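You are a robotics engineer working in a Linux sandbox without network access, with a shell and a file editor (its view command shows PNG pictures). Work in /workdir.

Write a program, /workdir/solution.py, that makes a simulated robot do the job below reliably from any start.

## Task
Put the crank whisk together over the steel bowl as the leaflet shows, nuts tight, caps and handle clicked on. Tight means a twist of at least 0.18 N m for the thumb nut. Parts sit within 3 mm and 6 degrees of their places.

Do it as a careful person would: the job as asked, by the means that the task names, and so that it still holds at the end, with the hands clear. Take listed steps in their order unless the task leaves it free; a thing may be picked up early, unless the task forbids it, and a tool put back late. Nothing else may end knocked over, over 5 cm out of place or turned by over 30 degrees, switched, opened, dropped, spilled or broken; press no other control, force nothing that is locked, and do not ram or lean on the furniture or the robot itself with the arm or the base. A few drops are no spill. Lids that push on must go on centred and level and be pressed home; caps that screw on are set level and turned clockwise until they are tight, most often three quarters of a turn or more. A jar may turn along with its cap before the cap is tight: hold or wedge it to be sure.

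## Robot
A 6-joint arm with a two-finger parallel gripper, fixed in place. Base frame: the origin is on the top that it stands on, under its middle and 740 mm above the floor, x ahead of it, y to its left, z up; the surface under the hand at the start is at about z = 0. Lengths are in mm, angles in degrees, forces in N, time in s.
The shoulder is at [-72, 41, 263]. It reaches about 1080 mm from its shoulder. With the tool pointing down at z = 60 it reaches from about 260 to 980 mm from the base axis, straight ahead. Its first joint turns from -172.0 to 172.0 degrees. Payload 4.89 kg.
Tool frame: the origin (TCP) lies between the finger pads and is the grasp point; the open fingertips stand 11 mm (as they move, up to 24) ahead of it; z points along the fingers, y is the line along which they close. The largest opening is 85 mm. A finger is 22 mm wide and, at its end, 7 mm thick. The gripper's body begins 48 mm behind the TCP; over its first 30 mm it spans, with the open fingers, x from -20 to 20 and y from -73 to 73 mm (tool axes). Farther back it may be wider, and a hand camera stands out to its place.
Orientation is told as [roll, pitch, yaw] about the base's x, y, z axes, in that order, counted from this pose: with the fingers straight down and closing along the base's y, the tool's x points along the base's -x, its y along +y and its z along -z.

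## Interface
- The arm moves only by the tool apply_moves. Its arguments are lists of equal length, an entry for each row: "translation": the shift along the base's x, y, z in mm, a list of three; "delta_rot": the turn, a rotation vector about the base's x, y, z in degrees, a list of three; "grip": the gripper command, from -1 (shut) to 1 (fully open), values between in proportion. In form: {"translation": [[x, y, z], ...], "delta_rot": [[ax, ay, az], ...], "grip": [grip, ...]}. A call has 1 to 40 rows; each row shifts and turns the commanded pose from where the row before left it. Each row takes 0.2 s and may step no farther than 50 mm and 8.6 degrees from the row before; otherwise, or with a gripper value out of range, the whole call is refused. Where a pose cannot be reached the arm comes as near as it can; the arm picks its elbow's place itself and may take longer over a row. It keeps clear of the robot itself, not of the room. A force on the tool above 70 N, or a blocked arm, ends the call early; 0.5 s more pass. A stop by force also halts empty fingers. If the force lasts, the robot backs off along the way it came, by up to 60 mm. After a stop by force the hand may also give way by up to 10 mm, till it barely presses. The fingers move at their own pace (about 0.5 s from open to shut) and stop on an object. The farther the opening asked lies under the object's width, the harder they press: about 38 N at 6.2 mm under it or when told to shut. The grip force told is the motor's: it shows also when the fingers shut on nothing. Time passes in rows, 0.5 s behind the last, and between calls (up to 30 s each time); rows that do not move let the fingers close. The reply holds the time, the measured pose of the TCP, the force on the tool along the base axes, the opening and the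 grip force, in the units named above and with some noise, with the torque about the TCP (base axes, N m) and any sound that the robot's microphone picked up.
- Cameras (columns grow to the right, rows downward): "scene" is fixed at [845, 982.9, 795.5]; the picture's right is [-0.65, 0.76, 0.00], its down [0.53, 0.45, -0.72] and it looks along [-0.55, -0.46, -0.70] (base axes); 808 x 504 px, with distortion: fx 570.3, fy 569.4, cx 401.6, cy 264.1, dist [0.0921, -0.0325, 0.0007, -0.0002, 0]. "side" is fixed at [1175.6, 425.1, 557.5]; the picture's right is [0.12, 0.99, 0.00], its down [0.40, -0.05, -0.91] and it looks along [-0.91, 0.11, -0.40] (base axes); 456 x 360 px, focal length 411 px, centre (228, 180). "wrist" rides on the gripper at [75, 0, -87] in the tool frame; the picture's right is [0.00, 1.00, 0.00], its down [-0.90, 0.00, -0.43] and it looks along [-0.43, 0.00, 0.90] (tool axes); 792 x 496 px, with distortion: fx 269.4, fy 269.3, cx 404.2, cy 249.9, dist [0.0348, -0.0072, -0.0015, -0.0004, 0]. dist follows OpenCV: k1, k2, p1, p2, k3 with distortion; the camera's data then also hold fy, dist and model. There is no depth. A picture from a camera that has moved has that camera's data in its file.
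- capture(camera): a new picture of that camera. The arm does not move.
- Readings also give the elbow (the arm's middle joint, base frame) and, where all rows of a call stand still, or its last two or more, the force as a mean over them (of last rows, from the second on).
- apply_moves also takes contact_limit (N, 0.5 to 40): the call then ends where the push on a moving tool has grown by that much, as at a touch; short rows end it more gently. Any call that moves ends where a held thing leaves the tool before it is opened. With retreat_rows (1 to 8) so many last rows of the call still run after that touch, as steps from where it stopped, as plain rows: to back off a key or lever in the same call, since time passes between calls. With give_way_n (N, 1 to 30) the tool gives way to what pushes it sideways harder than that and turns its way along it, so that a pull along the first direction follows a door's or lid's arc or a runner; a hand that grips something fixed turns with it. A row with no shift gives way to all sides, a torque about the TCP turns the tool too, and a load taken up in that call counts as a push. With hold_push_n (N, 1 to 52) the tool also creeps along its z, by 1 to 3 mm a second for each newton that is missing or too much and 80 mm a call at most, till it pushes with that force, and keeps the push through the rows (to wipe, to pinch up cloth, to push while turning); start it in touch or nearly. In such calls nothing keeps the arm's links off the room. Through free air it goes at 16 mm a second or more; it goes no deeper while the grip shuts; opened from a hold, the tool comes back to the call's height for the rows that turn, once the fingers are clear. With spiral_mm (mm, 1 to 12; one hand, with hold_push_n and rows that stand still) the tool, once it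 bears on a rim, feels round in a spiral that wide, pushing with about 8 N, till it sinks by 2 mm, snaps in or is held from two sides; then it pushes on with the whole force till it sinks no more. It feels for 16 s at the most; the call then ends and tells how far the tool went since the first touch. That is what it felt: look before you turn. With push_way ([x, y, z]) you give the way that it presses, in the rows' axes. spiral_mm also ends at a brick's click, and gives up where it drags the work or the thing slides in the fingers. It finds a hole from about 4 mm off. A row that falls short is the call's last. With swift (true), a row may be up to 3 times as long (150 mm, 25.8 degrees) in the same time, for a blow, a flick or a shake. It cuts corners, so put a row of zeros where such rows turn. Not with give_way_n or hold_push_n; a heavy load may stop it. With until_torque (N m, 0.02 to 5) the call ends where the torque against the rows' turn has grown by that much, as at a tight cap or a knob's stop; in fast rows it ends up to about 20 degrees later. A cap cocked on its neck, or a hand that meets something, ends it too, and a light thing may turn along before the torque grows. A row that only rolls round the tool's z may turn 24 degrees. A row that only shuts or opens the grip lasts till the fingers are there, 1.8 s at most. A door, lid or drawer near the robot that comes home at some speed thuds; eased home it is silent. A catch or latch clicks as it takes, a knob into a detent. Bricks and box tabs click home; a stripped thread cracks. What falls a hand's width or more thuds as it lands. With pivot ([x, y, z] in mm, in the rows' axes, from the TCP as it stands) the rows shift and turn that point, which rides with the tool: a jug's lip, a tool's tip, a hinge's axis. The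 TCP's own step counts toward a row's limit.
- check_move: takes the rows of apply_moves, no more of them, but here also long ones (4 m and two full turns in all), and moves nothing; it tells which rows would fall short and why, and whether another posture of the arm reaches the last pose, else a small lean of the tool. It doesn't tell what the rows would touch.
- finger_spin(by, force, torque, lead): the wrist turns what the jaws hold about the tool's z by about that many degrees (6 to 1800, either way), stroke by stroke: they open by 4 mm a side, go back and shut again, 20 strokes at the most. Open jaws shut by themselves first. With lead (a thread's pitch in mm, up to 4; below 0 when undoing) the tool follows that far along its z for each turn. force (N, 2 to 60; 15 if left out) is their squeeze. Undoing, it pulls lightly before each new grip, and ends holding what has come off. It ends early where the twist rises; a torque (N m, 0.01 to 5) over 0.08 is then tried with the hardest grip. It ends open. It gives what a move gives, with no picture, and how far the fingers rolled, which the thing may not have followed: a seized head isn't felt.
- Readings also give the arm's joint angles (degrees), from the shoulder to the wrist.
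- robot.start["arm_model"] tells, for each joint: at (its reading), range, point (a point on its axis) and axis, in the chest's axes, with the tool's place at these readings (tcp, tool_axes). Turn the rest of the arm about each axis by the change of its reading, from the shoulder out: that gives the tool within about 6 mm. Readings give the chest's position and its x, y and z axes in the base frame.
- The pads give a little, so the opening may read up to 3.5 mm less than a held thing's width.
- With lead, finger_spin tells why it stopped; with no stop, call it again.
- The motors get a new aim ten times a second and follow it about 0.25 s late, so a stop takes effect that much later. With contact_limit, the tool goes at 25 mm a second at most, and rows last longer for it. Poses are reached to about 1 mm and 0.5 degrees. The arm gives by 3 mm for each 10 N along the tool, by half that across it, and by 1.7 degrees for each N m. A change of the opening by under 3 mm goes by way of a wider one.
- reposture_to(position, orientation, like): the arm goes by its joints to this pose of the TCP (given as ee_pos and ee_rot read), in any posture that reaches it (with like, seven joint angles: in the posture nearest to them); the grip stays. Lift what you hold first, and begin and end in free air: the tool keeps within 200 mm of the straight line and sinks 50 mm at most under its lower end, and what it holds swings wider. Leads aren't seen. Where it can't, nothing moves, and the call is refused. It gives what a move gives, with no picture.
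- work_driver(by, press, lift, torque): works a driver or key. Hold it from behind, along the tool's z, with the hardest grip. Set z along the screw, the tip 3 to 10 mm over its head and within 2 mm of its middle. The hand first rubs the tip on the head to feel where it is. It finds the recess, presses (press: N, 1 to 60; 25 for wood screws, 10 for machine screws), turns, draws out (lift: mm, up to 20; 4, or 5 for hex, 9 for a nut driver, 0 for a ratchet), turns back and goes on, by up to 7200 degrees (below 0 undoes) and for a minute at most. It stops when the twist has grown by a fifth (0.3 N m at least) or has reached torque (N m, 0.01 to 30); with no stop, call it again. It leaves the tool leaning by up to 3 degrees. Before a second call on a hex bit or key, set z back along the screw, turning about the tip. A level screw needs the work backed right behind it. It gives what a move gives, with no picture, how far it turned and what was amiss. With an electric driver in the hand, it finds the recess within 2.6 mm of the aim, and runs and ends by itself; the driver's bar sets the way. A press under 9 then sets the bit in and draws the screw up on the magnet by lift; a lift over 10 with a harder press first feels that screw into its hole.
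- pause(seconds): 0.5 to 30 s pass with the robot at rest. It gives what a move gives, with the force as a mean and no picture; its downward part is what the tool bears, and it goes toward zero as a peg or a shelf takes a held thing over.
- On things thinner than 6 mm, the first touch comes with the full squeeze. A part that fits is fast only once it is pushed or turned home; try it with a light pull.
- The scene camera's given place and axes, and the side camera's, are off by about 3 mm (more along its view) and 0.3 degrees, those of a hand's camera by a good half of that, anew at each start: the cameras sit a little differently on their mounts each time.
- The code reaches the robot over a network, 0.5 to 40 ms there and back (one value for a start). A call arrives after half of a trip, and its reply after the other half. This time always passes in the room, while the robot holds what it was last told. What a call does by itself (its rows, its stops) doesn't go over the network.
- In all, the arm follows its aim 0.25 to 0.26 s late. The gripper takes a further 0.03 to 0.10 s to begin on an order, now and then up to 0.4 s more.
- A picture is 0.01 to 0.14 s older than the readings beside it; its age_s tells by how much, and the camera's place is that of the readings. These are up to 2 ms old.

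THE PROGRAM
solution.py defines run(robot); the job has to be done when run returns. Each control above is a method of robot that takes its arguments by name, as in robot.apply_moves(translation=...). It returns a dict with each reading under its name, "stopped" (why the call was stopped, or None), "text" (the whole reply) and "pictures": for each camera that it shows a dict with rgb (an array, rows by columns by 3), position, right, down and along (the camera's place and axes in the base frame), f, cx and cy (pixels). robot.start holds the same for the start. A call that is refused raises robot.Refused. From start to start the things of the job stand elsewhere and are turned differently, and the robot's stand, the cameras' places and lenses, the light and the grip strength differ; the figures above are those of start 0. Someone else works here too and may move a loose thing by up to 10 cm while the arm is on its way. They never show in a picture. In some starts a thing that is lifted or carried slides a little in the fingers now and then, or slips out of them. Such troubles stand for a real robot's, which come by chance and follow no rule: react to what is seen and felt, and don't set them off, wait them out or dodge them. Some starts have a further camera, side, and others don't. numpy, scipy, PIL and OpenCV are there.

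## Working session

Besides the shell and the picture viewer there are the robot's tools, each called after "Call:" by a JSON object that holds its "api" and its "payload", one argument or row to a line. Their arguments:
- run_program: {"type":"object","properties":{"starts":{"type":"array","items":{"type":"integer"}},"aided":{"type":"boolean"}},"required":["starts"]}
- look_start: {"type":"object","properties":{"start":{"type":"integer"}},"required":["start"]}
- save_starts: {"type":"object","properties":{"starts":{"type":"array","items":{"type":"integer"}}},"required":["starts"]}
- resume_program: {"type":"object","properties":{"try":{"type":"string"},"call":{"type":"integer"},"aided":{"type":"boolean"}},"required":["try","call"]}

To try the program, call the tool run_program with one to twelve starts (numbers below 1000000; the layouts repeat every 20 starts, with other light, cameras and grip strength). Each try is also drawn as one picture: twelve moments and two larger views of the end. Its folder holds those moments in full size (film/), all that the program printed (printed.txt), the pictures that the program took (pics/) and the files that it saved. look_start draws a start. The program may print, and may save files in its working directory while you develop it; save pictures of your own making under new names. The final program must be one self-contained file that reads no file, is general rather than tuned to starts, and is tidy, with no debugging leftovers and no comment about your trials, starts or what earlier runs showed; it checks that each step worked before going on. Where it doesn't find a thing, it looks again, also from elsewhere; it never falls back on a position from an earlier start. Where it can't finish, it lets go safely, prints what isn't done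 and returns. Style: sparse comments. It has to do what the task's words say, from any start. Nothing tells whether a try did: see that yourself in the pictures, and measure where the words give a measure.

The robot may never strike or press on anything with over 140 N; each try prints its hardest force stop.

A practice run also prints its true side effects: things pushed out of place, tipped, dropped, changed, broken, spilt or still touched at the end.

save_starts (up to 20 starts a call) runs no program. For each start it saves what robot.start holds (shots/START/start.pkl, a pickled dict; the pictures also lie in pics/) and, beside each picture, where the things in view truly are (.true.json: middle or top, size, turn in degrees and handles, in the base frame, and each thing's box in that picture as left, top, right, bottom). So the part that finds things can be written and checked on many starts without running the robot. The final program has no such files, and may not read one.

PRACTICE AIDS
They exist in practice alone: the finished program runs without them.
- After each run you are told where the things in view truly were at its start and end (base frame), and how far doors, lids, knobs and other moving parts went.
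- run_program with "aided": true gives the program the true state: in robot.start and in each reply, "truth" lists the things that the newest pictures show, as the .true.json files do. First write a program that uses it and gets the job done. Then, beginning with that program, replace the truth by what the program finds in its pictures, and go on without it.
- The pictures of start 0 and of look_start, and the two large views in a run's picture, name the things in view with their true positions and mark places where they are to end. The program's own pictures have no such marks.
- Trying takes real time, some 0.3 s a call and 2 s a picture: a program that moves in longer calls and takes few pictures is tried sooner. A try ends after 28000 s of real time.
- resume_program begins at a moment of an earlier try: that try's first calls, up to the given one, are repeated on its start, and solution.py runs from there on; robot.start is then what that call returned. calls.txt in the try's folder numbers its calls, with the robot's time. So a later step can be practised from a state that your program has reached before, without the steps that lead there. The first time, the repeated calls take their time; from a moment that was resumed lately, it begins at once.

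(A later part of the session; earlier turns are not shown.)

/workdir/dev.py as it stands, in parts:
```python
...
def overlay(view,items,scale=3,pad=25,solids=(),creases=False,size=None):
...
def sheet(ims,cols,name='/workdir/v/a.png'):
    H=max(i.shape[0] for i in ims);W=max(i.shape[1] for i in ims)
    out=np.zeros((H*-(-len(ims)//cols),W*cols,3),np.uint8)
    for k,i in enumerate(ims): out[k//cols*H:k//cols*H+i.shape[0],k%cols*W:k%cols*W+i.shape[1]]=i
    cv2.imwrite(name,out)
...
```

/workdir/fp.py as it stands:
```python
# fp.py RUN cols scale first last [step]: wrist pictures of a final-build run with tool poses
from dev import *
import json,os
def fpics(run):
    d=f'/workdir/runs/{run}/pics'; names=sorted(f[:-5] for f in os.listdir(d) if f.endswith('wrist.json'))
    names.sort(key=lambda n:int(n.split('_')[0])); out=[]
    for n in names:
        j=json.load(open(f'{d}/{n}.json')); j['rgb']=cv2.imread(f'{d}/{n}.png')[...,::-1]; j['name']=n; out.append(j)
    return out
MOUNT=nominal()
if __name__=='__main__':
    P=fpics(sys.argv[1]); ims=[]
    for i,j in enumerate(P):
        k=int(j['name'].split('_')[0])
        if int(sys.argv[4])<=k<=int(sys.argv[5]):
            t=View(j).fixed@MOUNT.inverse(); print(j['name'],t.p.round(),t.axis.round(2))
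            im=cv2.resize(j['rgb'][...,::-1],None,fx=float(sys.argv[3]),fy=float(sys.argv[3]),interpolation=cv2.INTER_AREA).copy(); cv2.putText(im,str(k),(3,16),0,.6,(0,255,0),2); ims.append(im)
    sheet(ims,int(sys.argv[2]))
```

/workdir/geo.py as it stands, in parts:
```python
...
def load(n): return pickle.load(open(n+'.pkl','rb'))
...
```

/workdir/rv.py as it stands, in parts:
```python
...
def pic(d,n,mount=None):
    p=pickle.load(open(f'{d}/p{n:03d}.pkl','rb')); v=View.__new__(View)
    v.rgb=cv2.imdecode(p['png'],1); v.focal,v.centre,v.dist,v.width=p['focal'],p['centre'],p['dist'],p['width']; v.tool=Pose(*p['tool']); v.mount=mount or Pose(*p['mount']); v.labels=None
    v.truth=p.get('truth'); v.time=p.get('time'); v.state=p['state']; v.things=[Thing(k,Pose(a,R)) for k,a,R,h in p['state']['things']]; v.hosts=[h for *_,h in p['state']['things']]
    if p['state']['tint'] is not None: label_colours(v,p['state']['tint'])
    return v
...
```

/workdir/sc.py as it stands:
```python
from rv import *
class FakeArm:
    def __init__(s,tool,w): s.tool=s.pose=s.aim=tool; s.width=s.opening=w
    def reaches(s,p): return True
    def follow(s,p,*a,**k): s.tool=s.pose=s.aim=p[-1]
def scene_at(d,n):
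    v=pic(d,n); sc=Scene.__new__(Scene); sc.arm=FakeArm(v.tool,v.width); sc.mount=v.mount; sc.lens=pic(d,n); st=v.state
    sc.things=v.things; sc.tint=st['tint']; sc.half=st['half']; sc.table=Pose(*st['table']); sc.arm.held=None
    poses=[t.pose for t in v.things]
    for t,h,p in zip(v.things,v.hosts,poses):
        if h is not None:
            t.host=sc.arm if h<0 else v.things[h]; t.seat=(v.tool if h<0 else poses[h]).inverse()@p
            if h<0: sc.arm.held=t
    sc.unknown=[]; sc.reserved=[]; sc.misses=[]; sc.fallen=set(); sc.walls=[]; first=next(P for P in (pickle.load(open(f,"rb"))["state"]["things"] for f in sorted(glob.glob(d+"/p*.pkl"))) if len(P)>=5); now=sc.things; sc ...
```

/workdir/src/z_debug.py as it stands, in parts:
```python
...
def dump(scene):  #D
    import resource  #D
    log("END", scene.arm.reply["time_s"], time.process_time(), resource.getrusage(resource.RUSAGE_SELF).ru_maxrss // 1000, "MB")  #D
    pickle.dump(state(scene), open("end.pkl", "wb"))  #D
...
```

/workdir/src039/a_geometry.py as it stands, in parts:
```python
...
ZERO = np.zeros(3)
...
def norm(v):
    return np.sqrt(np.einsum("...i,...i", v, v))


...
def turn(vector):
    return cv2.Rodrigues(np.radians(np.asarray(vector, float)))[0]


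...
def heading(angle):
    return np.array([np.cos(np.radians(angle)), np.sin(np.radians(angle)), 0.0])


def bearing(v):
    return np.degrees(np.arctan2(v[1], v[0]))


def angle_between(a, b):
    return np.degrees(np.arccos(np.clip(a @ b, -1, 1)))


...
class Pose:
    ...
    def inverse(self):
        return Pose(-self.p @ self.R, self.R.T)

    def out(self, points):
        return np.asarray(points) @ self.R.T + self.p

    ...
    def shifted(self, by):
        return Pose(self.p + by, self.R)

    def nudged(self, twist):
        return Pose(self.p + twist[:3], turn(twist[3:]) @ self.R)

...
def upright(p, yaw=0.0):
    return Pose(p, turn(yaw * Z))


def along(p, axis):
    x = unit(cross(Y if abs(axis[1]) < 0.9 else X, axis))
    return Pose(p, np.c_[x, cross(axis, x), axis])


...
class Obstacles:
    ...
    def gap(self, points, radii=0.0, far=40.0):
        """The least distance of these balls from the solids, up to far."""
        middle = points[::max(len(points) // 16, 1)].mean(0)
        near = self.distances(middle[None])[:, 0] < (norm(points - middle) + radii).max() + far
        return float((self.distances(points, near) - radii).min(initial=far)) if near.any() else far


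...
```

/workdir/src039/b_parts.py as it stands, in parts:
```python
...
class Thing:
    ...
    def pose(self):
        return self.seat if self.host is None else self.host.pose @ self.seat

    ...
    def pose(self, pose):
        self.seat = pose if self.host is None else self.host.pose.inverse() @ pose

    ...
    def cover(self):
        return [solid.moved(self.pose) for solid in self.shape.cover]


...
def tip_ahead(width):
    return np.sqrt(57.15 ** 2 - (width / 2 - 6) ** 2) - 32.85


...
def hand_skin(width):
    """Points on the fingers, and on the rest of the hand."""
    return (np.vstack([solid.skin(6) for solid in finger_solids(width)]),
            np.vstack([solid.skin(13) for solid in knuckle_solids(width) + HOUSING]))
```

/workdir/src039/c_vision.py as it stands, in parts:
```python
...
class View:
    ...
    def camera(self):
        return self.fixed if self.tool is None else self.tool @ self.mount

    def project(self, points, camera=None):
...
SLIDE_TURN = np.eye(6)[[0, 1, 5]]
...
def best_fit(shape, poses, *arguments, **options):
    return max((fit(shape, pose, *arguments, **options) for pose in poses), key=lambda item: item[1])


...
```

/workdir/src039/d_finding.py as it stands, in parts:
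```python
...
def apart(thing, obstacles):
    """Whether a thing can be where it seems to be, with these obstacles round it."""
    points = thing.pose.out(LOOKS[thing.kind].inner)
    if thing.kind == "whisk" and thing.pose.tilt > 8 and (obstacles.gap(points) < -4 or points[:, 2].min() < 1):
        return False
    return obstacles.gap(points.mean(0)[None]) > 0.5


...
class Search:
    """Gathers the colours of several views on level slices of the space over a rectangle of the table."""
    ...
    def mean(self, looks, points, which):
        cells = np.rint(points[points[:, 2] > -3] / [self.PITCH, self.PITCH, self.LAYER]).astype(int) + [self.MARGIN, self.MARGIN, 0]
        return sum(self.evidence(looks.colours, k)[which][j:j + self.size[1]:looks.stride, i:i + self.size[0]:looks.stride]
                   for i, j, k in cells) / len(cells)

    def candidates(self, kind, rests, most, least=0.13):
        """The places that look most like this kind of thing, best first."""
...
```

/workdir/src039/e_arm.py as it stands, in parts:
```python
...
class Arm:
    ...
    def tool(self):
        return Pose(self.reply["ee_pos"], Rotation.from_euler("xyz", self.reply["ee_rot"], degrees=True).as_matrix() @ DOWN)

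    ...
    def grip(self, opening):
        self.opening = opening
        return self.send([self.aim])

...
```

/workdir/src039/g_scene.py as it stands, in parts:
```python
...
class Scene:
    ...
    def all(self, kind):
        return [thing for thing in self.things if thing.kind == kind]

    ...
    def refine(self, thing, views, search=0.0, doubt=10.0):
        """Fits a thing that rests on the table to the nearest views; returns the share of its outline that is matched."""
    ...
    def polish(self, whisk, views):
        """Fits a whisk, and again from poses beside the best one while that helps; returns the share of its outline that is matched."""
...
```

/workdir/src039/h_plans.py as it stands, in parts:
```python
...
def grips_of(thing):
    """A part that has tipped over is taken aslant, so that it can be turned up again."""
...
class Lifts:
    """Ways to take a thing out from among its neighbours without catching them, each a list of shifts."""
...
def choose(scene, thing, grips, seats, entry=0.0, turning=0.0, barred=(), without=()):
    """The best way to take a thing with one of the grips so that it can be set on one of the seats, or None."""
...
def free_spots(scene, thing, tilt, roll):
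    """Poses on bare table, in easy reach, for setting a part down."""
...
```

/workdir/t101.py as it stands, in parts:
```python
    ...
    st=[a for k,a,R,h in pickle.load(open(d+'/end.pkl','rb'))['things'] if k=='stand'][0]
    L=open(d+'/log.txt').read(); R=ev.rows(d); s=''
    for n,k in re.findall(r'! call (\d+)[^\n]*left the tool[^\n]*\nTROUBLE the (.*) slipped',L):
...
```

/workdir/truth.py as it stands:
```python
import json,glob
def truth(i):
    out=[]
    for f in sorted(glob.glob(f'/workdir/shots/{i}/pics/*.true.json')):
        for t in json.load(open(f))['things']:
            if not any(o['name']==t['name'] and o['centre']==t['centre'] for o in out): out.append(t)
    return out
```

```bash
cd /workdir && cat > t105.py <<'EOF'
from fp import *
import dev
dev.log=lambda *a:None
from sc import FakeArm
sc,views,V=pickle.load(open('/tmp/s122b.pkl','rb'))
w=[t for t in sc.all('whisk') if t.pose.p[0]>700][0]; r=sc.all('rack')[0]; true=w.pose
show=lambda p:f'{p.p} tilt {p.tilt:.1f} bear {bearing(p.axis):.1f}'
for k in (430,438,445,452):
    t=V[k].tool
    for lean in (120,135,105):
        for s in (-1,1):
            ax=turn(s*(180-lean)*t.R[:,1])@t.axis
            if abs(ax[2])<.3: print(k,lean,show(along(t.p+t.axis*(65+tip_ahead(7)-9)+31*ax,ax)))
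sc.things.remove(w); S=Search(views+[V[k] for k in (52,55,59,62)],sc.table,sc.half,[t for t in sc.things if t.kind not in ('nut','cap','spacer')])
close=[V[k] for k in (77,80,84)]; ims=[]
for t in sc.candidates(S,'whisk',False):
    if norm(t.pose.p-true.p)<50:
        a=show(t.pose); m=sc.refine(t,S.views,6); print('cand',a,t.score,'->',show(t.pose),round(m,2))
        sc.things.append(t); m=sc.polish(t,close); print('   polish',show(t.pose),m); sc.things.remove(t)
        ims+=[overlay(v,[(t.shape,t.pose)],pad=50,size=300) for v in close]
sheet(ims,3)
EOF
python3 t105.py; python3 fp.py 040_start122 4 0.4 333 414
```

```text
430 120 [ 869.   -264.37   28.77] tilt 81.3 bear 45.8
430 135 [ 867.09 -262.37   21.17] tilt 95.4 bear 50.9
438 135 [ 862.17 -265.75   30.39] tilt 79.7 bear 48.6
445 120 [ 862.67 -269.85   28.3 ] tilt 80.2 bear 51.4
445 135 [ 863.97 -270.5    20.33] tilt 95.0 bear 48.7
452 135 [ 869.02 -269.99   29.88] tilt 80.9 bear 40.5
cand [ 856.5  -246.45   24.6 ] tilt 85.0 bear -170.0 0.453 -> [ 866.47 -241.3    24.6 ] tilt 85.0 bear -175.1 0.26
   polish [ 866.47 -241.3    24.6 ] tilt 85.0 bear -175.1 0.21221451258348775
cand [ 854.34 -244.37   24.6 ] tilt 85.0 bear 91.0 0.45 -> [ 862.17 -251.05   24.6 ] tilt 85.0 bear 80.9 0.48
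   polish [ 859.21 -251.38   30.87] tilt 79.5 bear 76.5 0.6224171258679264
cand [ 841.69 -248.83   31.65] tilt 80.0 bear -164.0 0.448 -> [ 850.13 -251.11   24.6 ] tilt 85.0 bear -175.7 0.32
   polish [ 850.13 -251.11   24.6 ] tilt 85.0 bear -175.7 0.20867652078383409
cand [ 846.   -253.     31.65] tilt 80.0 bear 100.0 0.422 -> [ 849.7  -253.77   24.6 ] tilt 85.0 bear 94.2 0.34
   polish [ 859.24 -251.37   30.73] tilt 79.7 bear 76.4 0.6084113026366514
cand [ 846.  -253.    24.6] tilt 85.0 bear -89.0 0.411 -> [ 855.86 -255.63   24.6 ] tilt 85.0 bear -98.1 0.42
   polish [ 854.96 -255.05   24.6 ] tilt 85.0 bear -98.0 0.29778458109397565
cand [ 846.   -253.     31.65] tilt 80.0 bear -92.0 0.379 -> [ 855.34 -255.8    24.6 ] tilt 85.0 bear -98.0 0.41
   polish [ 855.12 -255.25   24.6 ] tilt 85.0 bear -99.4 0.3121944179877479
cand [ 856.72 -259.18   31.65] tilt 80.0 bear 64.0 0.376 -> [ 863.18 -256.42   24.6 ] tilt 85.0 bear 70.3 0.5
   polish [ 859.25 -251.45   30.83] tilt 80.0 bear 76.6 0.6186399545331704
cand [ 858.73 -252.78   24.6 ] tilt 85.0 bear -134.0 0.368 -> [ 865.04 -254.15   21.53] tilt 78.1 bear -132.7 0.54
   polish [ 858.67 -255.34   24.6 ] tilt 85.0 bear -121.4 0.31930455335517544
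333_wrist [ 527. -370.   55.] [ 0.09 -0.1  -0.99]
340_wrist [ 521. -364.   94.] [ 0.09 -0.1  -0.99]
344_wrist [ 528. -371.   92.] [-0.   -0.01 -1.  ]
349_wrist [ 528. -371.   28.] [-0.  0. -1.]
354_wrist [451.  11. 210.] [ 0. -0. -1.]
367_wrist [450.  12. 239.] [ 0.02 -0.   -1.  ]
370_wrist [ 411. -119.  248.] [-0.  0. -1.]
373_wrist [ 420. -103.  248.] [-0.42  0.   -0.91]
376_wrist [413. -86. 248.] [-0.3  -0.3  -0.91]
381_wrist [636. -67.  77.] [-0.08 -0.74 -0.67]
384_wrist [ 581. -191.  239.] [-0.  0. -1.]
387_wrist [644. -15. 211.] [-0.3 -0.3 -0.9]
390_wrist [ 589. -115.  212.] [ 0.3 -0.3 -0.9]
393_wrist [ 581. -117.  128.] [ 0.3  -0.3  -0.91]
396_wrist [ 616. -116.  127.] [-0.3  -0.3  -0.91]
399_wrist [ 577. -133.  128.] [ 0. -0. -1.]
403_wrist [631. -65.  84.] [-0.23 -0.61 -0.76]
408_wrist [ 614. -105.   35.] [-0.22 -0.62 -0.76]
414_wrist [414. -63. 299.] [-0.69  0.15 -0.71]
```

View /workdir/v/a.png

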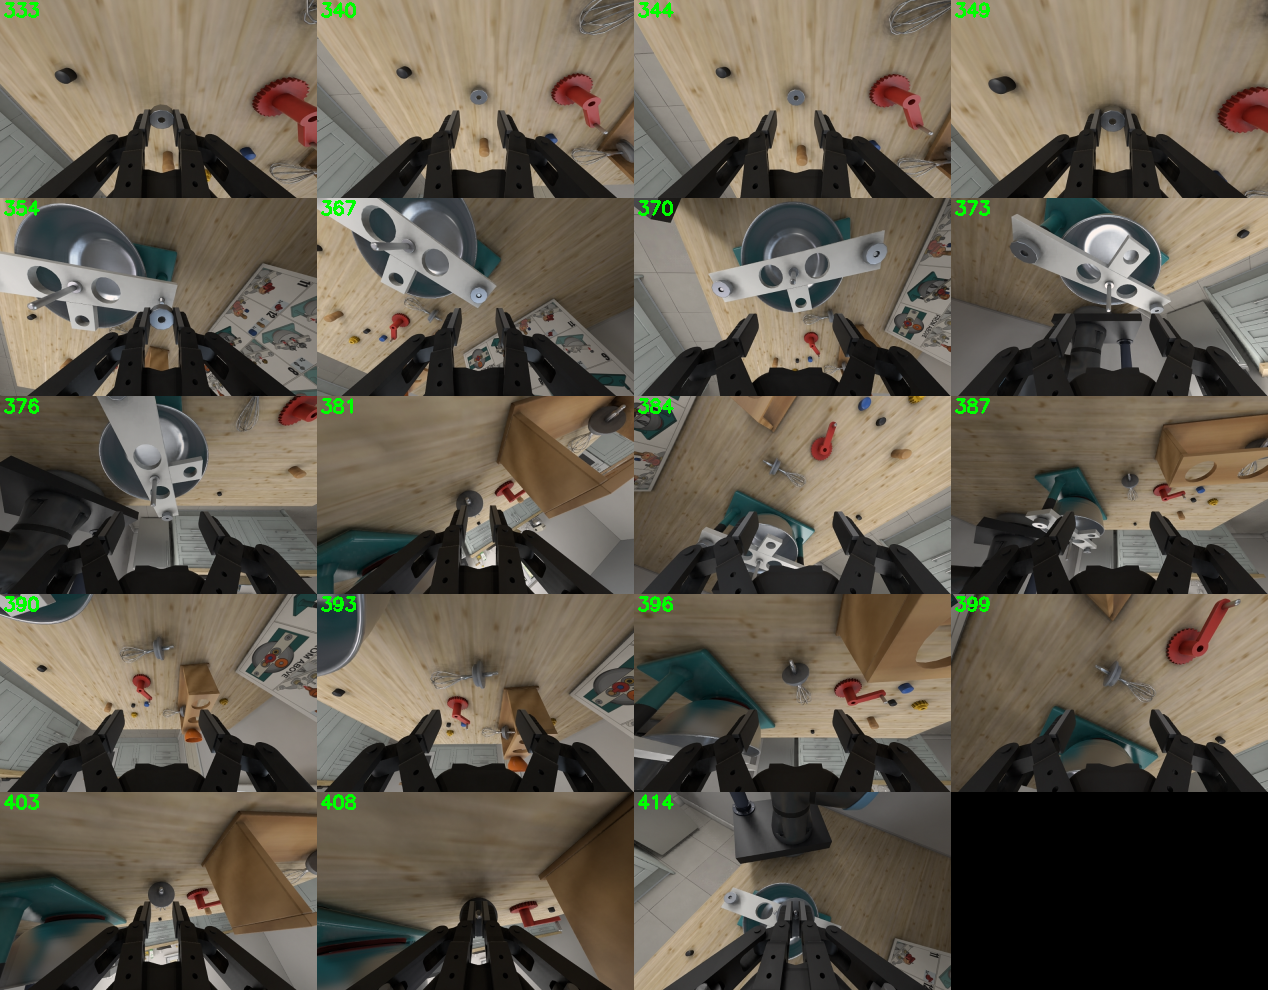

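```bash
cd /workdir; cat > t106.py <<'EOF'
from fp import *
import dev
dev.log=lambda *a:None
from sc import FakeArm
sc,views,V=pickle.load(open('/tmp/s122b.pkl','rb'))
sc.things=[t for t in sc.things if t.kind not in('spacer','nut','bridge','ring','bowl') and not (t.kind=='whisk' and t.pose.p[0]<700)]
w=sc.all('whisk')[0]; r=sc.all('rack')[0]; old=r.pose
show=lambda p:f'{p.p} tilt {p.tilt:.1f} bear {bearing(p.axis):.1f} yaw {p.yaw:.1f}'
for k in V:
    if k>452: 
        c=V[k].camera; print(k,V[k].tool.p.round(),V[k].tool.axis,(c.p+200*(turn(10*c.R[:,0])@c.axis)).round())
late=[V[k] for k in (655,658,661,664,667)]
r.pose,m=best_fit(r.shape,[r.pose@upright(ZERO,y) for y in (0,4,8,12)],late,SLIDE_TURN,[],15,True); print('rack',show(r.pose),m)
best=[]
for yaw in range(0,360,20):
    w.pose=along([868,-225,31],turn(80*heading(yaw))@Z); m=sc.polish(w,late); best.append((m,w.pose))
best.sort(key=lambda x:-x[0]); 
for m,p in best[:8]: print(round(m,2),show(p))
w.pose=best[0][1]
sheet([overlay(v,[(w.shape,w.pose),(r.shape,r.pose)],pad=50,size=500,creases=True) for v in late],3)
pickle.dump((sc,old),open('/tmp/s122c.pkl','wb'))
for pose in (r.pose,old):
    r.pose=pose; print('lifts',[l[0].round() for l in Lifts(w,[t for t in sc.things if t is not w])], 'apart',apart(w,Obstacles(sc.cover(w))))
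    p=choose(sc,w,grips_of(w),free_spots(sc,w,85,0)); print(p and (p.grip.width,p.cost,p.lift))
EOF
python3 t106.py
```

```text
462 [ 926. -201.  238.] [ 0. -0. -1.] [ 941. -186.  135.]
466 [ 839. -389.  211.] [ 0.3   0.3  -0.91] [ 857. -371.  109.]
469 [ 709. -312.  211.] [ 0.42 -0.   -0.91] [ 735. -312.  109.]
472 [ 712. -228.  158.] [ 0.71  0.   -0.71] [ 771. -227.   71.]
475 [ 840. -305.  195.] [-0.    0.43 -0.91] [ 840. -279.   93.]
478 [ 750. -319.  158.] [ 0.5   0.5  -0.71] [ 791. -277.   70.]
481 [ 811. -353.  211.] [ 0.3   0.3  -0.91] [ 828. -334.  109.]
484 [ 899. -185.  239.] [-0.  0. -1.] [ 913. -199.  136.]
487 [ 679. -275.  211.] [ 0.43 -0.   -0.9 ] [ 705. -275.  109.]
490 [ 802. -230.  145.] [ 0.42  0.   -0.91] [ 827. -230.   43.]
493 [ 812. -215.  146.] [ 0. -0. -1.] [ 827. -230.   42.]
498 [ 864. -234.  216.] [ 0.    0.01 -1.  ] [ 845. -225.  113.]
501 [ 804. -275.  239.] [ 0.  0. -1.] [ 790. -260.  135.]
504 [ 923. -174.  239.] [ 0.   -0.01 -1.  ] [ 939. -161.  135.]
507 [814. -75. 212.] [ 0.01 -0.42 -0.91] [ 815. -100.  109.]
510 [ 711. -228.  159.] [ 0.71  0.   -0.71] [ 770. -228.   71.]
513 [ 840. -305.  194.] [ 0.    0.42 -0.91] [ 840. -279.   92.]
516 [ 749. -319.  159.] [ 0.5   0.5  -0.71] [ 790. -277.   71.]
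519 [ 812. -353.  210.] [ 0.3   0.3  -0.91] [ 829. -335.  108.]
522 [ 899. -185.  239.] [-0. -0. -1.] [ 913. -200.  135.]
525 [ 679. -275.  211.] [ 0.42  0.   -0.91] [ 704. -274.  109.]
529 [ 803. -231.  145.] [ 0.42  0.   -0.91] [ 828. -230.   43.]
532 [ 810. -248.  144.] [ 0.3   0.3  -0.91] [ 828. -230.   42.]
536 [ 735. -347.   90.] [ 0. -0. -1.] [ 737. -327.  -13.]
541 [ 736. -348.   26.] [ 0. -0. -1.] [ 737. -327.  -77.]
546 [ 500. -297.   50.] [-0.  0. -1.] [ 483. -285.  -53.]
553 [ 501. -298.   91.] [-0.  0. -1.] [ 484. -286.  -13.]
557 [ 787. -296.   74.] [ 0.71  0.56 -0.42] [ 849. -221.   32.]
570 [ 665. -280.  211.] [ 0.42 -0.   -0.91] [ 690. -281.  108.]
573 [ 775. -389.  211.] [ 0.    0.42 -0.91] [ 775. -365.  108.]
576 [ 884. -191.  239.] [ 0.  0. -1.] [ 898. -205.  135.]
579 [ 841. -305.  194.] [ 0.    0.42 -0.91] [ 841. -280.   92.]
582 [ 711. -228.  158.] [ 0.71 -0.   -0.71] [ 770. -228.   70.]
585 [ 751. -319.  157.] [ 0.5   0.5  -0.71] [ 792. -278.   70.]
588 [ 811. -352.  211.] [ 0.3   0.3  -0.91] [ 829. -335.  108.]
591 [ 898. -185.  239.] [ 0.01 -0.   -1.  ] [ 913. -200.  135.]
594 [ 679. -275.  211.] [ 0.42  0.   -0.91] [ 704. -275.  109.]
597 [ 711. -229.  158.] [ 0.7  -0.01 -0.71] [ 770. -229.   70.]
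600 [ 841. -305.  194.] [ 0.    0.42 -0.91] [ 841. -280.   92.]
603 [ 749. -319.  157.] [ 0.5   0.5  -0.71] [ 791. -277.   70.]
607 [ 811. -353.  212.] [ 0.3   0.3  -0.91] [ 828. -335.  109.]
610 [ 899. -185.  238.] [ 0.  0. -1.] [ 913. -199.  134.]
613 [ 681. -275.  211.] [ 0.42 -0.   -0.91] [ 706. -275.  109.]
616 [ 802. -231.  145.] [ 0.42 -0.   -0.91] [ 827. -231.   42.]
619 [ 810. -248.  145.] [ 0.3   0.3  -0.91] [ 828. -231.   43.]
623 [ 788. -298.   73.] [ 0.69  0.59 -0.42] [ 847. -221.   32.]
633 [ 664. -281.  211.] [ 0.42 -0.   -0.91] [ 690. -281.  109.]
636 [ 774. -390.  212.] [ 0.    0.42 -0.91] [ 774. -365.  109.]
639 [ 884. -191.  239.] [ 0.  0. -1.] [ 898. -206.  136.]
643 [ 841. -305.  194.] [ 0.    0.42 -0.91] [ 841. -280.   91.]
646 [ 712. -229.  159.] [ 0.71 -0.   -0.71] [ 771. -228.   71.]
649 [ 750. -319.  158.] [ 0.5   0.5  -0.71] [ 791. -277.   70.]
652 [ 811. -352.  212.] [ 0.3   0.29 -0.91] [ 828. -335.  109.]
655 [ 899. -186.  239.] [ 0. -0. -1.] [ 913. -201.  136.]
658 [ 680. -275.  211.] [ 0.42 -0.   -0.91] [ 705. -275.  109.]
661 [ 712. -229.  159.] [ 0.71 -0.   -0.71] [ 771. -229.   71.]
664 [ 840. -305.  194.] [ 0.    0.42 -0.91] [ 840. -280.   92.]
667 [ 750. -319.  158.] [ 0.5   0.5  -0.71] [ 791. -278.   71.]
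rack [ 811.96 -174.35    0.  ] tilt 0.0 bear 0.0 yaw 145.8 0.5966100165843153
0.32 [ 859.94 -224.36   24.6 ] tilt 85.0 bear -65.0 yaw -65.0
0.27 [ 862.37 -227.74   24.6 ] tilt 85.0 bear -148.3 yaw -148.3
0.26 [ 863.08 -229.55   24.6 ] tilt 85.0 bear 32.7 yaw 32.7
0.26 [ 863.35 -225.47   24.6 ] tilt 85.0 bear -54.6 yaw -54.6
0.25 [ 865.73 -226.42   24.6 ] tilt 85.0 bear -12.8 yaw -12.8
0.25 [ 870.8  -224.57   24.6 ] tilt 85.0 bear 10.5 yaw 10.5
0.25 [ 868. -225.   31.] tilt 80.0 bear -130.0 yaw -0.0
0.25 [ 868. -225.   31.] tilt 80.0 bear 130.0 yaw -0.0
lifts [array([12.,  7., 12.]), array([ 7., 12., 12.]), array([-14.,   0.,  12.]), array([-12.,  -7.,  12.]), array([22., 12.,  4.]), array([13., 22.,  4.]), array([ 0., 25.,  4.]), array([-22.,  12.,   4.]), array([-25.,   0.,   4.]), array([45.,  0.,  4.]), array([39., 22.,  4.]), array([23., 39.,  4.]), array([ 0., 45.,  4.]), array([-22.,  39.,   4.]), array([-39.,  22.,   4.]), array([-45.,   0.,   4.]), array([-39., -23.,   4.]), array([-23., -39.,   4.]), array([ -0., -45.,   4.]), array([ 39., -23.,   4.]), array([80.,  0.,  4.]), array([69., 40.,  4.]), array([40., 69.,  4.]), array([ 0., 80.,  4.]), array([-40.,  69.,   4.]), array([-69.,  40.,   4.]), array([-80.,   0.,   4.]), array([-69., -40.,   4.]), array([-40., -69.,   4.]), array([ -0., -80.,   4.]), array([ 69., -40.,   4.])] apart True
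None
lifts [array([12.,  7., 12.]), array([ 7., 12., 12.]), array([-14.,   0.,  12.]), array([-12.,  -7.,  12.]), array([22., 12.,  4.]), array([13., 22.,  4.]), array([ 0., 25.,  4.]), array([-22.,  12.,   4.]), array([-25.,   0.,   4.]), array([45.,  0.,  4.]), array([39., 22.,  4.]), array([23., 39.,  4.]), array([ 0., 45.,  4.]), array([-22.,  39.,   4.]), array([-39.,  22.,   4.]), array([-45.,   0.,   4.]), array([-39., -23.,   4.]), array([-23., -39.,   4.]), array([ -0., -45.,   4.]), array([ 39., -23.,   4.]), array([80.,  0.,  4.]), array([69., 40.,  4.]), array([40., 69.,  4.]), array([ 0., 80.,  4.]), array([-40.,  69.,   4.]), array([-69.,  40.,   4.]), array([-80.,   0.,   4.]), array([-69., -40.,   4.]), array([-40., -69.,   4.]), array([ -0., -80.,   4.]), array([ 69., -40.,   4.])] apart True
None
```

View /workdir/v/a.png

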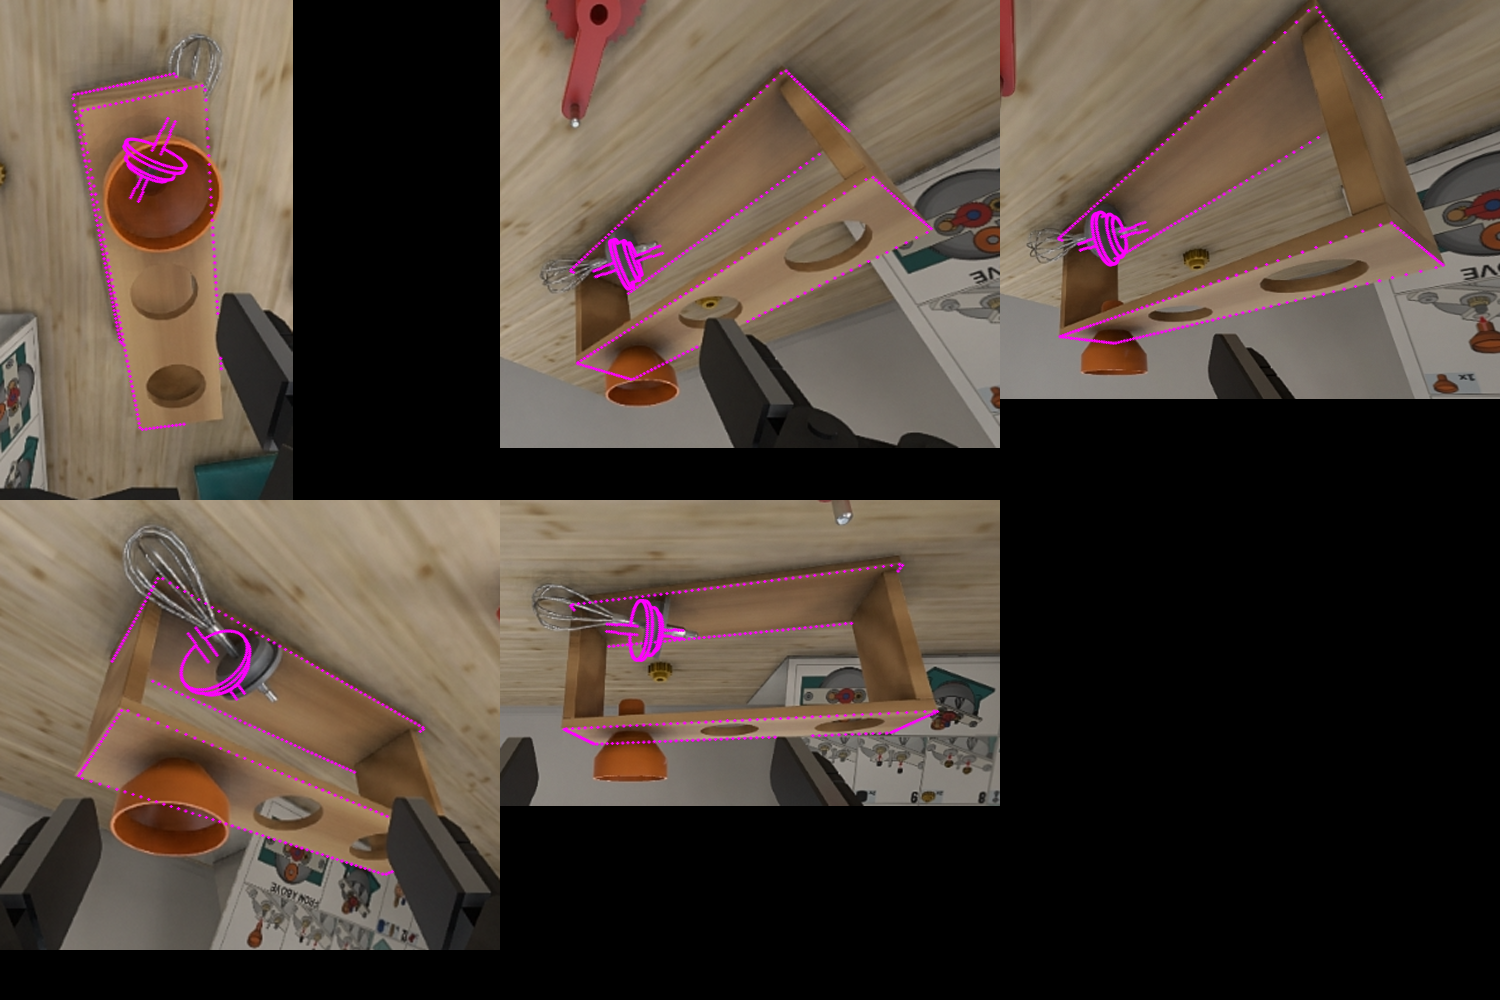

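```bash
cd /workdir && sed -i 's/along(\[868,-225,31\]/along([843,-226,31]/; s/^for k in V:/for k in []:/' t106.py && cat >> t106.py <<'EOF'
r.pose=pickle.load(open('/tmp/s122c.pkl','rb'))[0].all('rack')[0].pose
spots=free_spots(sc,w,85,0)
for g in grips_of(w):
    p=choose(sc,w,[g],spots)
    if p:
        tool=w.pose@p.spin@g.tool; f,h=hand_skin(round(g.opening))
        print(g.width,g.opening,round(g.cost,1),round(p.cost,1),round(angle_between(g.tool.axis,-Z)),(tool.p+p.back).round(),tool.axis,'rack',[round(Obstacles(r.solids).gap(tool.shifted(s*p.back).out(np.vstack([f,h]))),1) for s in (0,.2)],p.lift[0])
for k in (557,623): t=w.pose.inverse()@V[k].tool; print(k,t.p+79*t.axis,t.axis,t.R[:,1])
sheet([overlay(v,[(w.shape,w.pose)],pad=90,size=400,creases=True) for v in [V[532],V[557],V[579],V[623]]+late[-2:]],3)
EOF
python3 t106.py | cut -c1-250; sed -n '508,524p;572,586p' runs/040_start122/calls.txt | tr '\n' ';'
```

```text
rack [ 811.96 -174.35    0.  ] tilt 0.0 bear 0.0 yaw 145.8 0.5966100165843153
0.69 [ 838.76 -225.63   31.23] tilt 80.3 bear 127.8 yaw -0.3
0.69 [ 838.77 -225.63   31.23] tilt 80.4 bear 127.7 yaw 130.2
0.69 [ 838.76 -225.64   31.24] tilt 80.4 bear 127.8 yaw -88.0
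0.42 [ 844.37 -225.12   28.29] tilt 93.5 bear -60.4 yaw 112.6
0.35 [ 841.96 -220.01   31.36] tilt 80.4 bear 166.4 yaw 0.3
0.32 [ 839.1  -226.72   24.6 ] tilt 85.0 bear -49.8 yaw -49.8
0.32 [ 846.75 -229.46   24.6 ] tilt 85.0 bear 100.0 yaw 100.0
0.31 [ 844.13 -228.12   24.6 ] tilt 85.0 bear -34.4 yaw -34.4
lifts [array([-39., -23.,   4.]), array([-23., -39.,   4.]), array([ -0., -45.,   4.]), array([-80.,   0.,   4.]), array([-69., -40.,   4.]), array([-40., -69.,   4.]), array([ -0., -80.,   4.]), array([ 40., -69.,   4.])] apart True
None
lifts [array([ 0.,  0., 70.]), array([-7., 12., 12.]), array([-12.,   7.,  12.]), array([-14.,   0.,  12.]), array([-12.,  -7.,  12.]), array([ -7., -12.,  12.]), array([22., 12.,  4.]), array([-12.,  22.,   4.]), array([-22.,  12.,   4.]), array([-2
None
557 [  9.81 -14.82 -21.38] [-0.22  0.97 -0.06] [0.97 0.22 0.06]
623 [  9.56 -14.82 -20.86] [-0.22  0.98 -0.03] [0.97 0.22 0.07]
508 1043.4 s apply_moves;509 1043.4 s check_move;510 1043.4 s capture;511 1044.5 s apply_moves;512 1045.3 s apply_moves;513 1046.0 s apply_moves;514 1046.7 s apply_moves;515 1050.5 s apply_moves;516 1051.2 s apply_moves;517 1052.1 s apply_moves;518 1053.0 s apply_moves;519 1055.8 s apply_moves;520 1056.0 s check_move;521 1059.4 s apply_moves;522 1059.4 s capture;523 1059.6 s check_move;524 1063.0 s apply_moves;572 1150.5 s apply_moves;573 1150.5 s check_move;574 1150.5 s capture;575 1151.6 s apply_moves;576 1155.3 s apply_moves;577 1156.1 s apply_moves;578 1156.8 s apply_moves;579 1157.7 s apply_moves;580 1158.6 s apply_moves;581 1161.4 s apply_moves;582 1161.6 s check_move;583 1164.9 s apply_moves;584 1165.0 s capture;585 1165.1 s check_move;586 1168.4 s apply_moves;
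```

View /workdir/v/a.png

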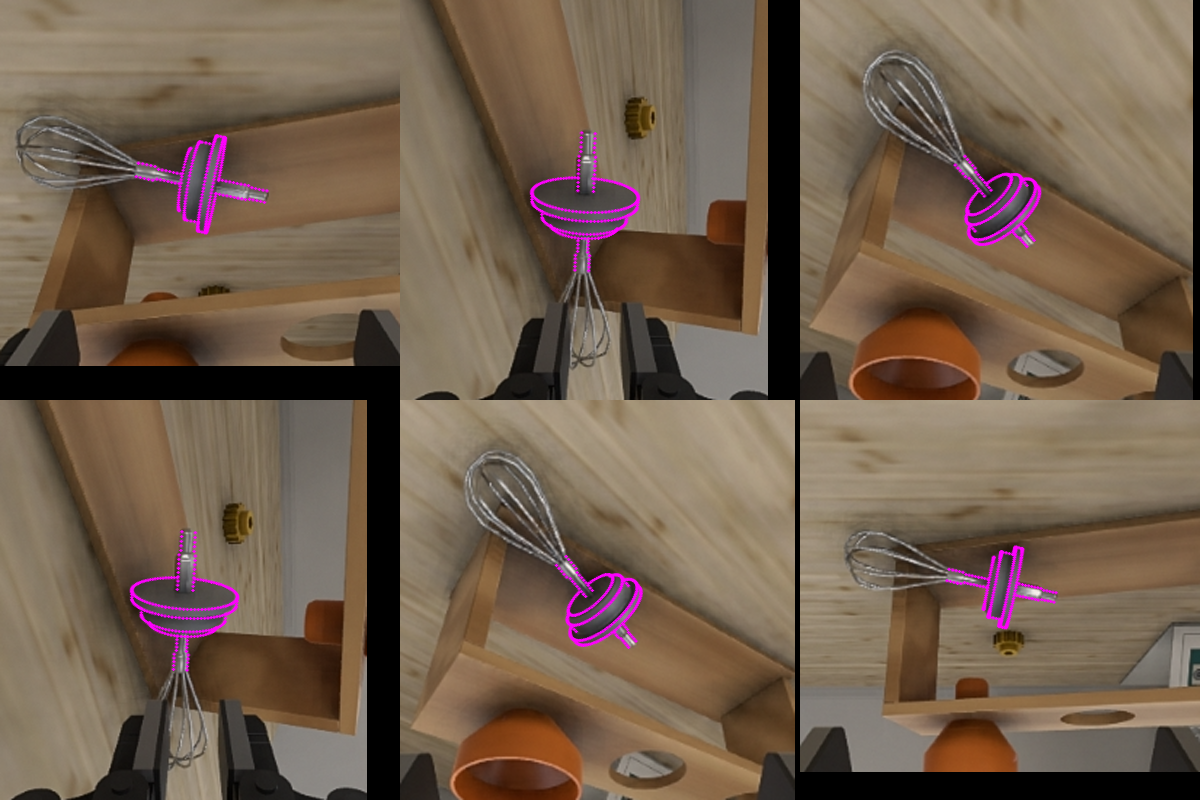

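```bash
cd /workdir && cat > t107.py <<'EOF'
# builds a set of whisk close looks with their (checked) poses
from sc import *
import fp
out=[]
for d in sorted(glob.glob('runs/03[89]_start*')):
    L=open(d+'/log.txt').read().split('== ring')[0]
    ns=[int(l.split()[1]) for l in L.splitlines() if l.strip().startswith('pic ')]
    sc,v=scene_at(d,max(ns)+1); late=[pic(d,k,sc.mount) for k in ns[14:]]
    for t in sc.all('whisk'):
        vs=[q for q in late if min(abs(norm(q.camera.p-t.pose.p)-D) for D in (200,280))<22 and norm(q.project(t.pose.p)-q.project(q.camera.p+200*(turn(10*q.camera.R[:,0])@q.camera.axis)))<30][:3]
        for q in vs: q.things=q.state=q.truth=None
        if vs: out.append((d[5:],sc,sc.things.index(t),vs)); print(d,len(vs),t.pose.p,round(t.pose.tilt))
    sc.lens=None
sc,views,V=pickle.load(open('/tmp/s122b.pkl','rb')); w=[t for t in sc.all('whisk') if t.pose.p[0]>700][0]
out.append(('122a',sc,sc.things.index(w),[V[k] for k in (77,80,84)]))
sc,_=pickle.load(open('/tmp/s122c.pkl','rb')); w=sc.all('whisk')[0]
for ks in ((529,532),(490,493),(579,582,585)): out.append(('122b',sc,sc.things.index(w),[V[k] for k in ks]))
pickle.dump(out,open('/tmp/close.pkl','wb'))
EOF
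python3 t107.py | awk '{printf "%s | ", $0} END {print ""}' | sed 's/runs\///g'; grep -n "def polish" -A22 src/g_scene.py
```

```text
038_start100 3 [296.51 594.94  24.6 ] 85 | 038_start100 3 [276.41 929.86  95.01] 18 | 038_start102 3 [ 858.02 -251.61   31.16] 81 | 038_start102 3 [ 616.15 -142.13   24.6 ] 85 | 038_start106 3 [ 598.75 -501.7    25.38] 85 | 038_start106 3 [ 774.72 -179.82   96.35] 18 | 038_start107 3 [1003.63 -338.11   24.6 ] 85 | 038_start107 3 [ 897.12 -274.62   31.19] 81 | 038_start108 3 [862.1  233.43  24.6 ] 85 | 038_start108 3 [655.1  454.89 112.  ] 0 | 038_start88 3 [861.65 234.48  25.38] 85 | 038_start88 3 [654.96 455.29 112.  ] 0 | 038_start92 3 [651.38  46.43  24.6 ] 85 | 038_start92 3 [641.7  475.87  24.6 ] 85 | 038_start93 3 [331.16  24.33  24.6 ] 85 | 038_start93 3 [600.48 271.64  24.6 ] 85 | 038_start96 3 [281.92 749.96  24.6 ] 85 | 038_start97 3 [657.21 -82.37  24.6 ] 85 | 038_start97 2 [834.99 363.68  30.87] 83 | 039_start101 3 [820.21 296.4   25.67] 85 | 039_start101 3 [766.12 227.41  25.56] 85 | 039_start103 3 [ 767.56 -456.43   24.6 ] 85 | 039_start103 3 [ 846.59 -336.3    24.6 ] 85 | 039_start104 3 [ 421.76 -320.39   24.6 ] 85 | 039_start104 3 [929.46 -46.04  24.6 ] 85 | 039_start105 3 [ 783.28 -484.82   24.6 ] 85 | 039_start105 3 [ 534.26 -403.69   24.6 ] 85 | 039_start90 3 [726.75  34.96  24.6 ] 85 | 039_start90 3 [837.11 216.06  24.6 ] 85 | 039_start91 3 [ 172.05 -491.46   24.6 ] 85 | 039_start91 3 [ 404.38 -762.74   24.6 ] 85 | 039_start94 3 [924.53 103.59  24.6 ] 85 | 039_start94 3 [657.25 -43.9   25.32] 85 | 039_start95 3 [ 312.81 -754.22   24.6 ] 85 | 039_start95 3 [ 252.8 -875.7   24.6] 85 | 039_start98 3 [857.66 158.55  24.6 ] 85 | 039_start98 3 [830.21 265.72  24.6 ] 85 | 039_start99 3 [768.55 310.53  24.6 ] 85 | 039_start99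 3 [880.77 345.34  24.6 ] 85 | 
235:    def polish(self, whisk, views):
236-        """Fits a whisk, and again from poses beside the best one while that helps; returns the share of its outline that is matched."""
237-        def fitted(seed):
238-            whisk.pose = seed
239-            return self.refine(whisk, views, 6) * apart(whisk, Obstacles(self.cover(whisk))), whisk.pose
240-
241-        matched, pose = self.refine(whisk, views, 8), whisk.pose
242-        for attempt in range(3):
243-            steps = np.r_[10 * swings(*pose.R.T[:2]), 9 * slides(pose.axis)]
244-            other = max((fitted(pose.nudged(step)) for step in np.r_[steps, -steps]), key=lambda item: item[0])
245-            if other[0] < matched + 0.08:
246-                break
247-            matched, pose = other
248-        log("  polish", attempt, pose.p, pose.tilt, matched)  #D
249-        whisk.pose = pose
250-        return matched
251-
252-    def look_at(self, thing, distance=200):
253-        """Close pictures of a thing, or of both ends of the stand; from farther off and more aslant where the hand has no room."""
254-        points, views = thing.shape.edges[::4, 0], []
255-        parts = [points[(side * points[:, 0] > 40) & (points[:, 2] < 20)] for side in (-1, 1)] if thing.kind == "stand" else [points]
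256-        for part in map(thing.pose.out, parts):
257-            seen = []
```

```bash
cd /workdir && cat > t108.py <<'EOF'
from sc import *
import time
D=pickle.load(open('/tmp/close.pkl','rb')); part=int(sys.argv[1]); N=int(sys.argv[2]); tot=[]
for j,(name,sc,i,vs) in enumerate(D):
    w=sc.things[i]; true=w.pose
    if j%2!=part or (abs(true.p[2]-25)<1 and j%6>1): continue
    rng=np.random.default_rng(j); row=[]; t0=time.process_time()
    m0=sc.polish(w,vs)
    for k in range(N):
        w.pose=true.nudged(np.r_[rng.uniform(-12,12,2),rng.uniform(-7,11),0,0,rng.choice([rng.uniform(-50,50),rng.uniform(-180,180)])])
        m=sc.polish(w,vs); ok=norm(w.pose.p-true.p)<3 and angle_between(w.pose.axis,true.axis)<5; row.append(('+' if ok else '-')+f'{m:.2f}'); tot.append((ok,m))
    w.pose=true; print(name,len(vs),round(true.tilt),round(true.p[2]),f'{m0:.2f}',' '.join(row),f'{(time.process_time()-t0)/N:.1f}s',flush=True)
print('ok',np.mean([o for o,m in tot]),'wrong>0.28',np.mean([not o and m>.28 for o,m in tot]))
EOF
cat > two.sh <<'EOF'
export OMP_NUM_THREADS=1 OPENBLAS_NUM_THREADS=1
s=$1; shift
(python3 $s 0 "$@" > /tmp/o1.txt 2>&1 & python3 $s 1 "$@" > /tmp/o2.txt 2>&1; wait); cat /tmp/o1.txt /tmp/o2.txt
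EOF
time sh two.sh t108.py 8
```

```text
038_start100 3 85 25 0.63 -0.16 -0.17 -0.17 -0.20 -0.25 -0.17 +0.63 -0.17 2.3s
038_start102 3 81 31 0.61 -0.19 -0.27 -0.18 +0.60 +0.60 -0.18 +0.61 +0.62 1.7s
038_start107 3 85 25 0.56 +0.50 -0.39 -0.23 +0.56 +0.55 -0.24 -0.19 -0.20 1.9s
038_start92 3 85 25 0.59 -0.20 -0.21 +0.60 +0.60 -0.20 -0.23 -0.21 -0.27 1.8s
038_start97 2 83 31 0.59 -0.32 -0.18 -0.20 -0.20 -0.17 -0.19 -0.24 -0.17 0.5s
039_start104 3 85 25 0.46 -0.19 -0.13 -0.10 +0.46 -0.15 +0.46 -0.17 -0.10 1.8s
039_start91 3 85 25 0.51 +0.50 -0.15 -0.16 -0.16 -0.17 +0.52 -0.17 -0.14 1.6s
039_start98 3 85 25 0.62 +0.62 -0.17 +0.62 -0.21 -0.23 -0.20 -0.23 +0.62 2.3s
122b 2 80 31 0.67 -0.22 -0.21 -0.19 -0.24 -0.25 +0.68 -0.17 -0.21 0.5s
122b 3 80 31 0.63 -0.22 -0.20 +0.64 -0.22 -0.18 -0.29 -0.22 +0.57 1.4s
ok 0.25 wrong>0.28 0.0375
038_start100 3 18 95 0.29 -0.46 -0.50 -0.33 -0.26 -0.18 -0.24 -0.38 -0.15 1.3s
038_start106 3 18 96 0.72 +0.70 +0.71 +0.70 +0.71 +0.71 -0.14 +0.69 +0.68 1.8s
038_start107 3 81 31 0.58 -0.23 -0.23 +0.57 -0.20 +0.58 -0.29 -0.25 -0.18 1.7s
038_start108 3 0 112 0.79 +0.79 -0.19 +0.79 +0.79 -0.18 +0.79 +0.79 +0.79 0.7s
038_start88 3 0 112 0.70 +0.70 +0.70 +0.70 +0.70 +0.70 +0.70 +0.70 +0.70 0.7s
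038_start92 3 85 25 0.51 -0.18 -0.24 -0.22 -0.20 -0.26 -0.20 +0.51 -0.23 1.9s
039_start101 3 85 26 0.64 -0.19 -0.20 -0.17 -0.16 +0.64 -0.16 +0.64 -0.19 2.0s
039_start105 3 85 25 0.57 -0.37 -0.26 -0.21 -0.19 +0.57 +0.52 -0.27 -0.18 2.5s
039_start94 3 85 25 0.52 -0.14 -0.20 -0.18 -0.17 -0.15 +0.52 +0.52 -0.27 1.9s
039_start99 3 85 25 0.65 -0.13 -0.17 -0.17 +0.65 -0.12 -0.14 -0.17 -0.17 1.6s
122a 3 80 31 0.64 -0.33 -0.31 -0.32 -0.21 -0.27 -0.24 -0.24 -0.24 1.2s
122b 2 80 31 0.71 -0.37 +0.76 -0.34 -0.24 -0.25 -0.20 -0.30 -0.15 0.3s
ok 0.3333333333333333 wrong>0.28 0.125
real	2m20.090s
user	3m57.381s
sys	0m27.675s
```

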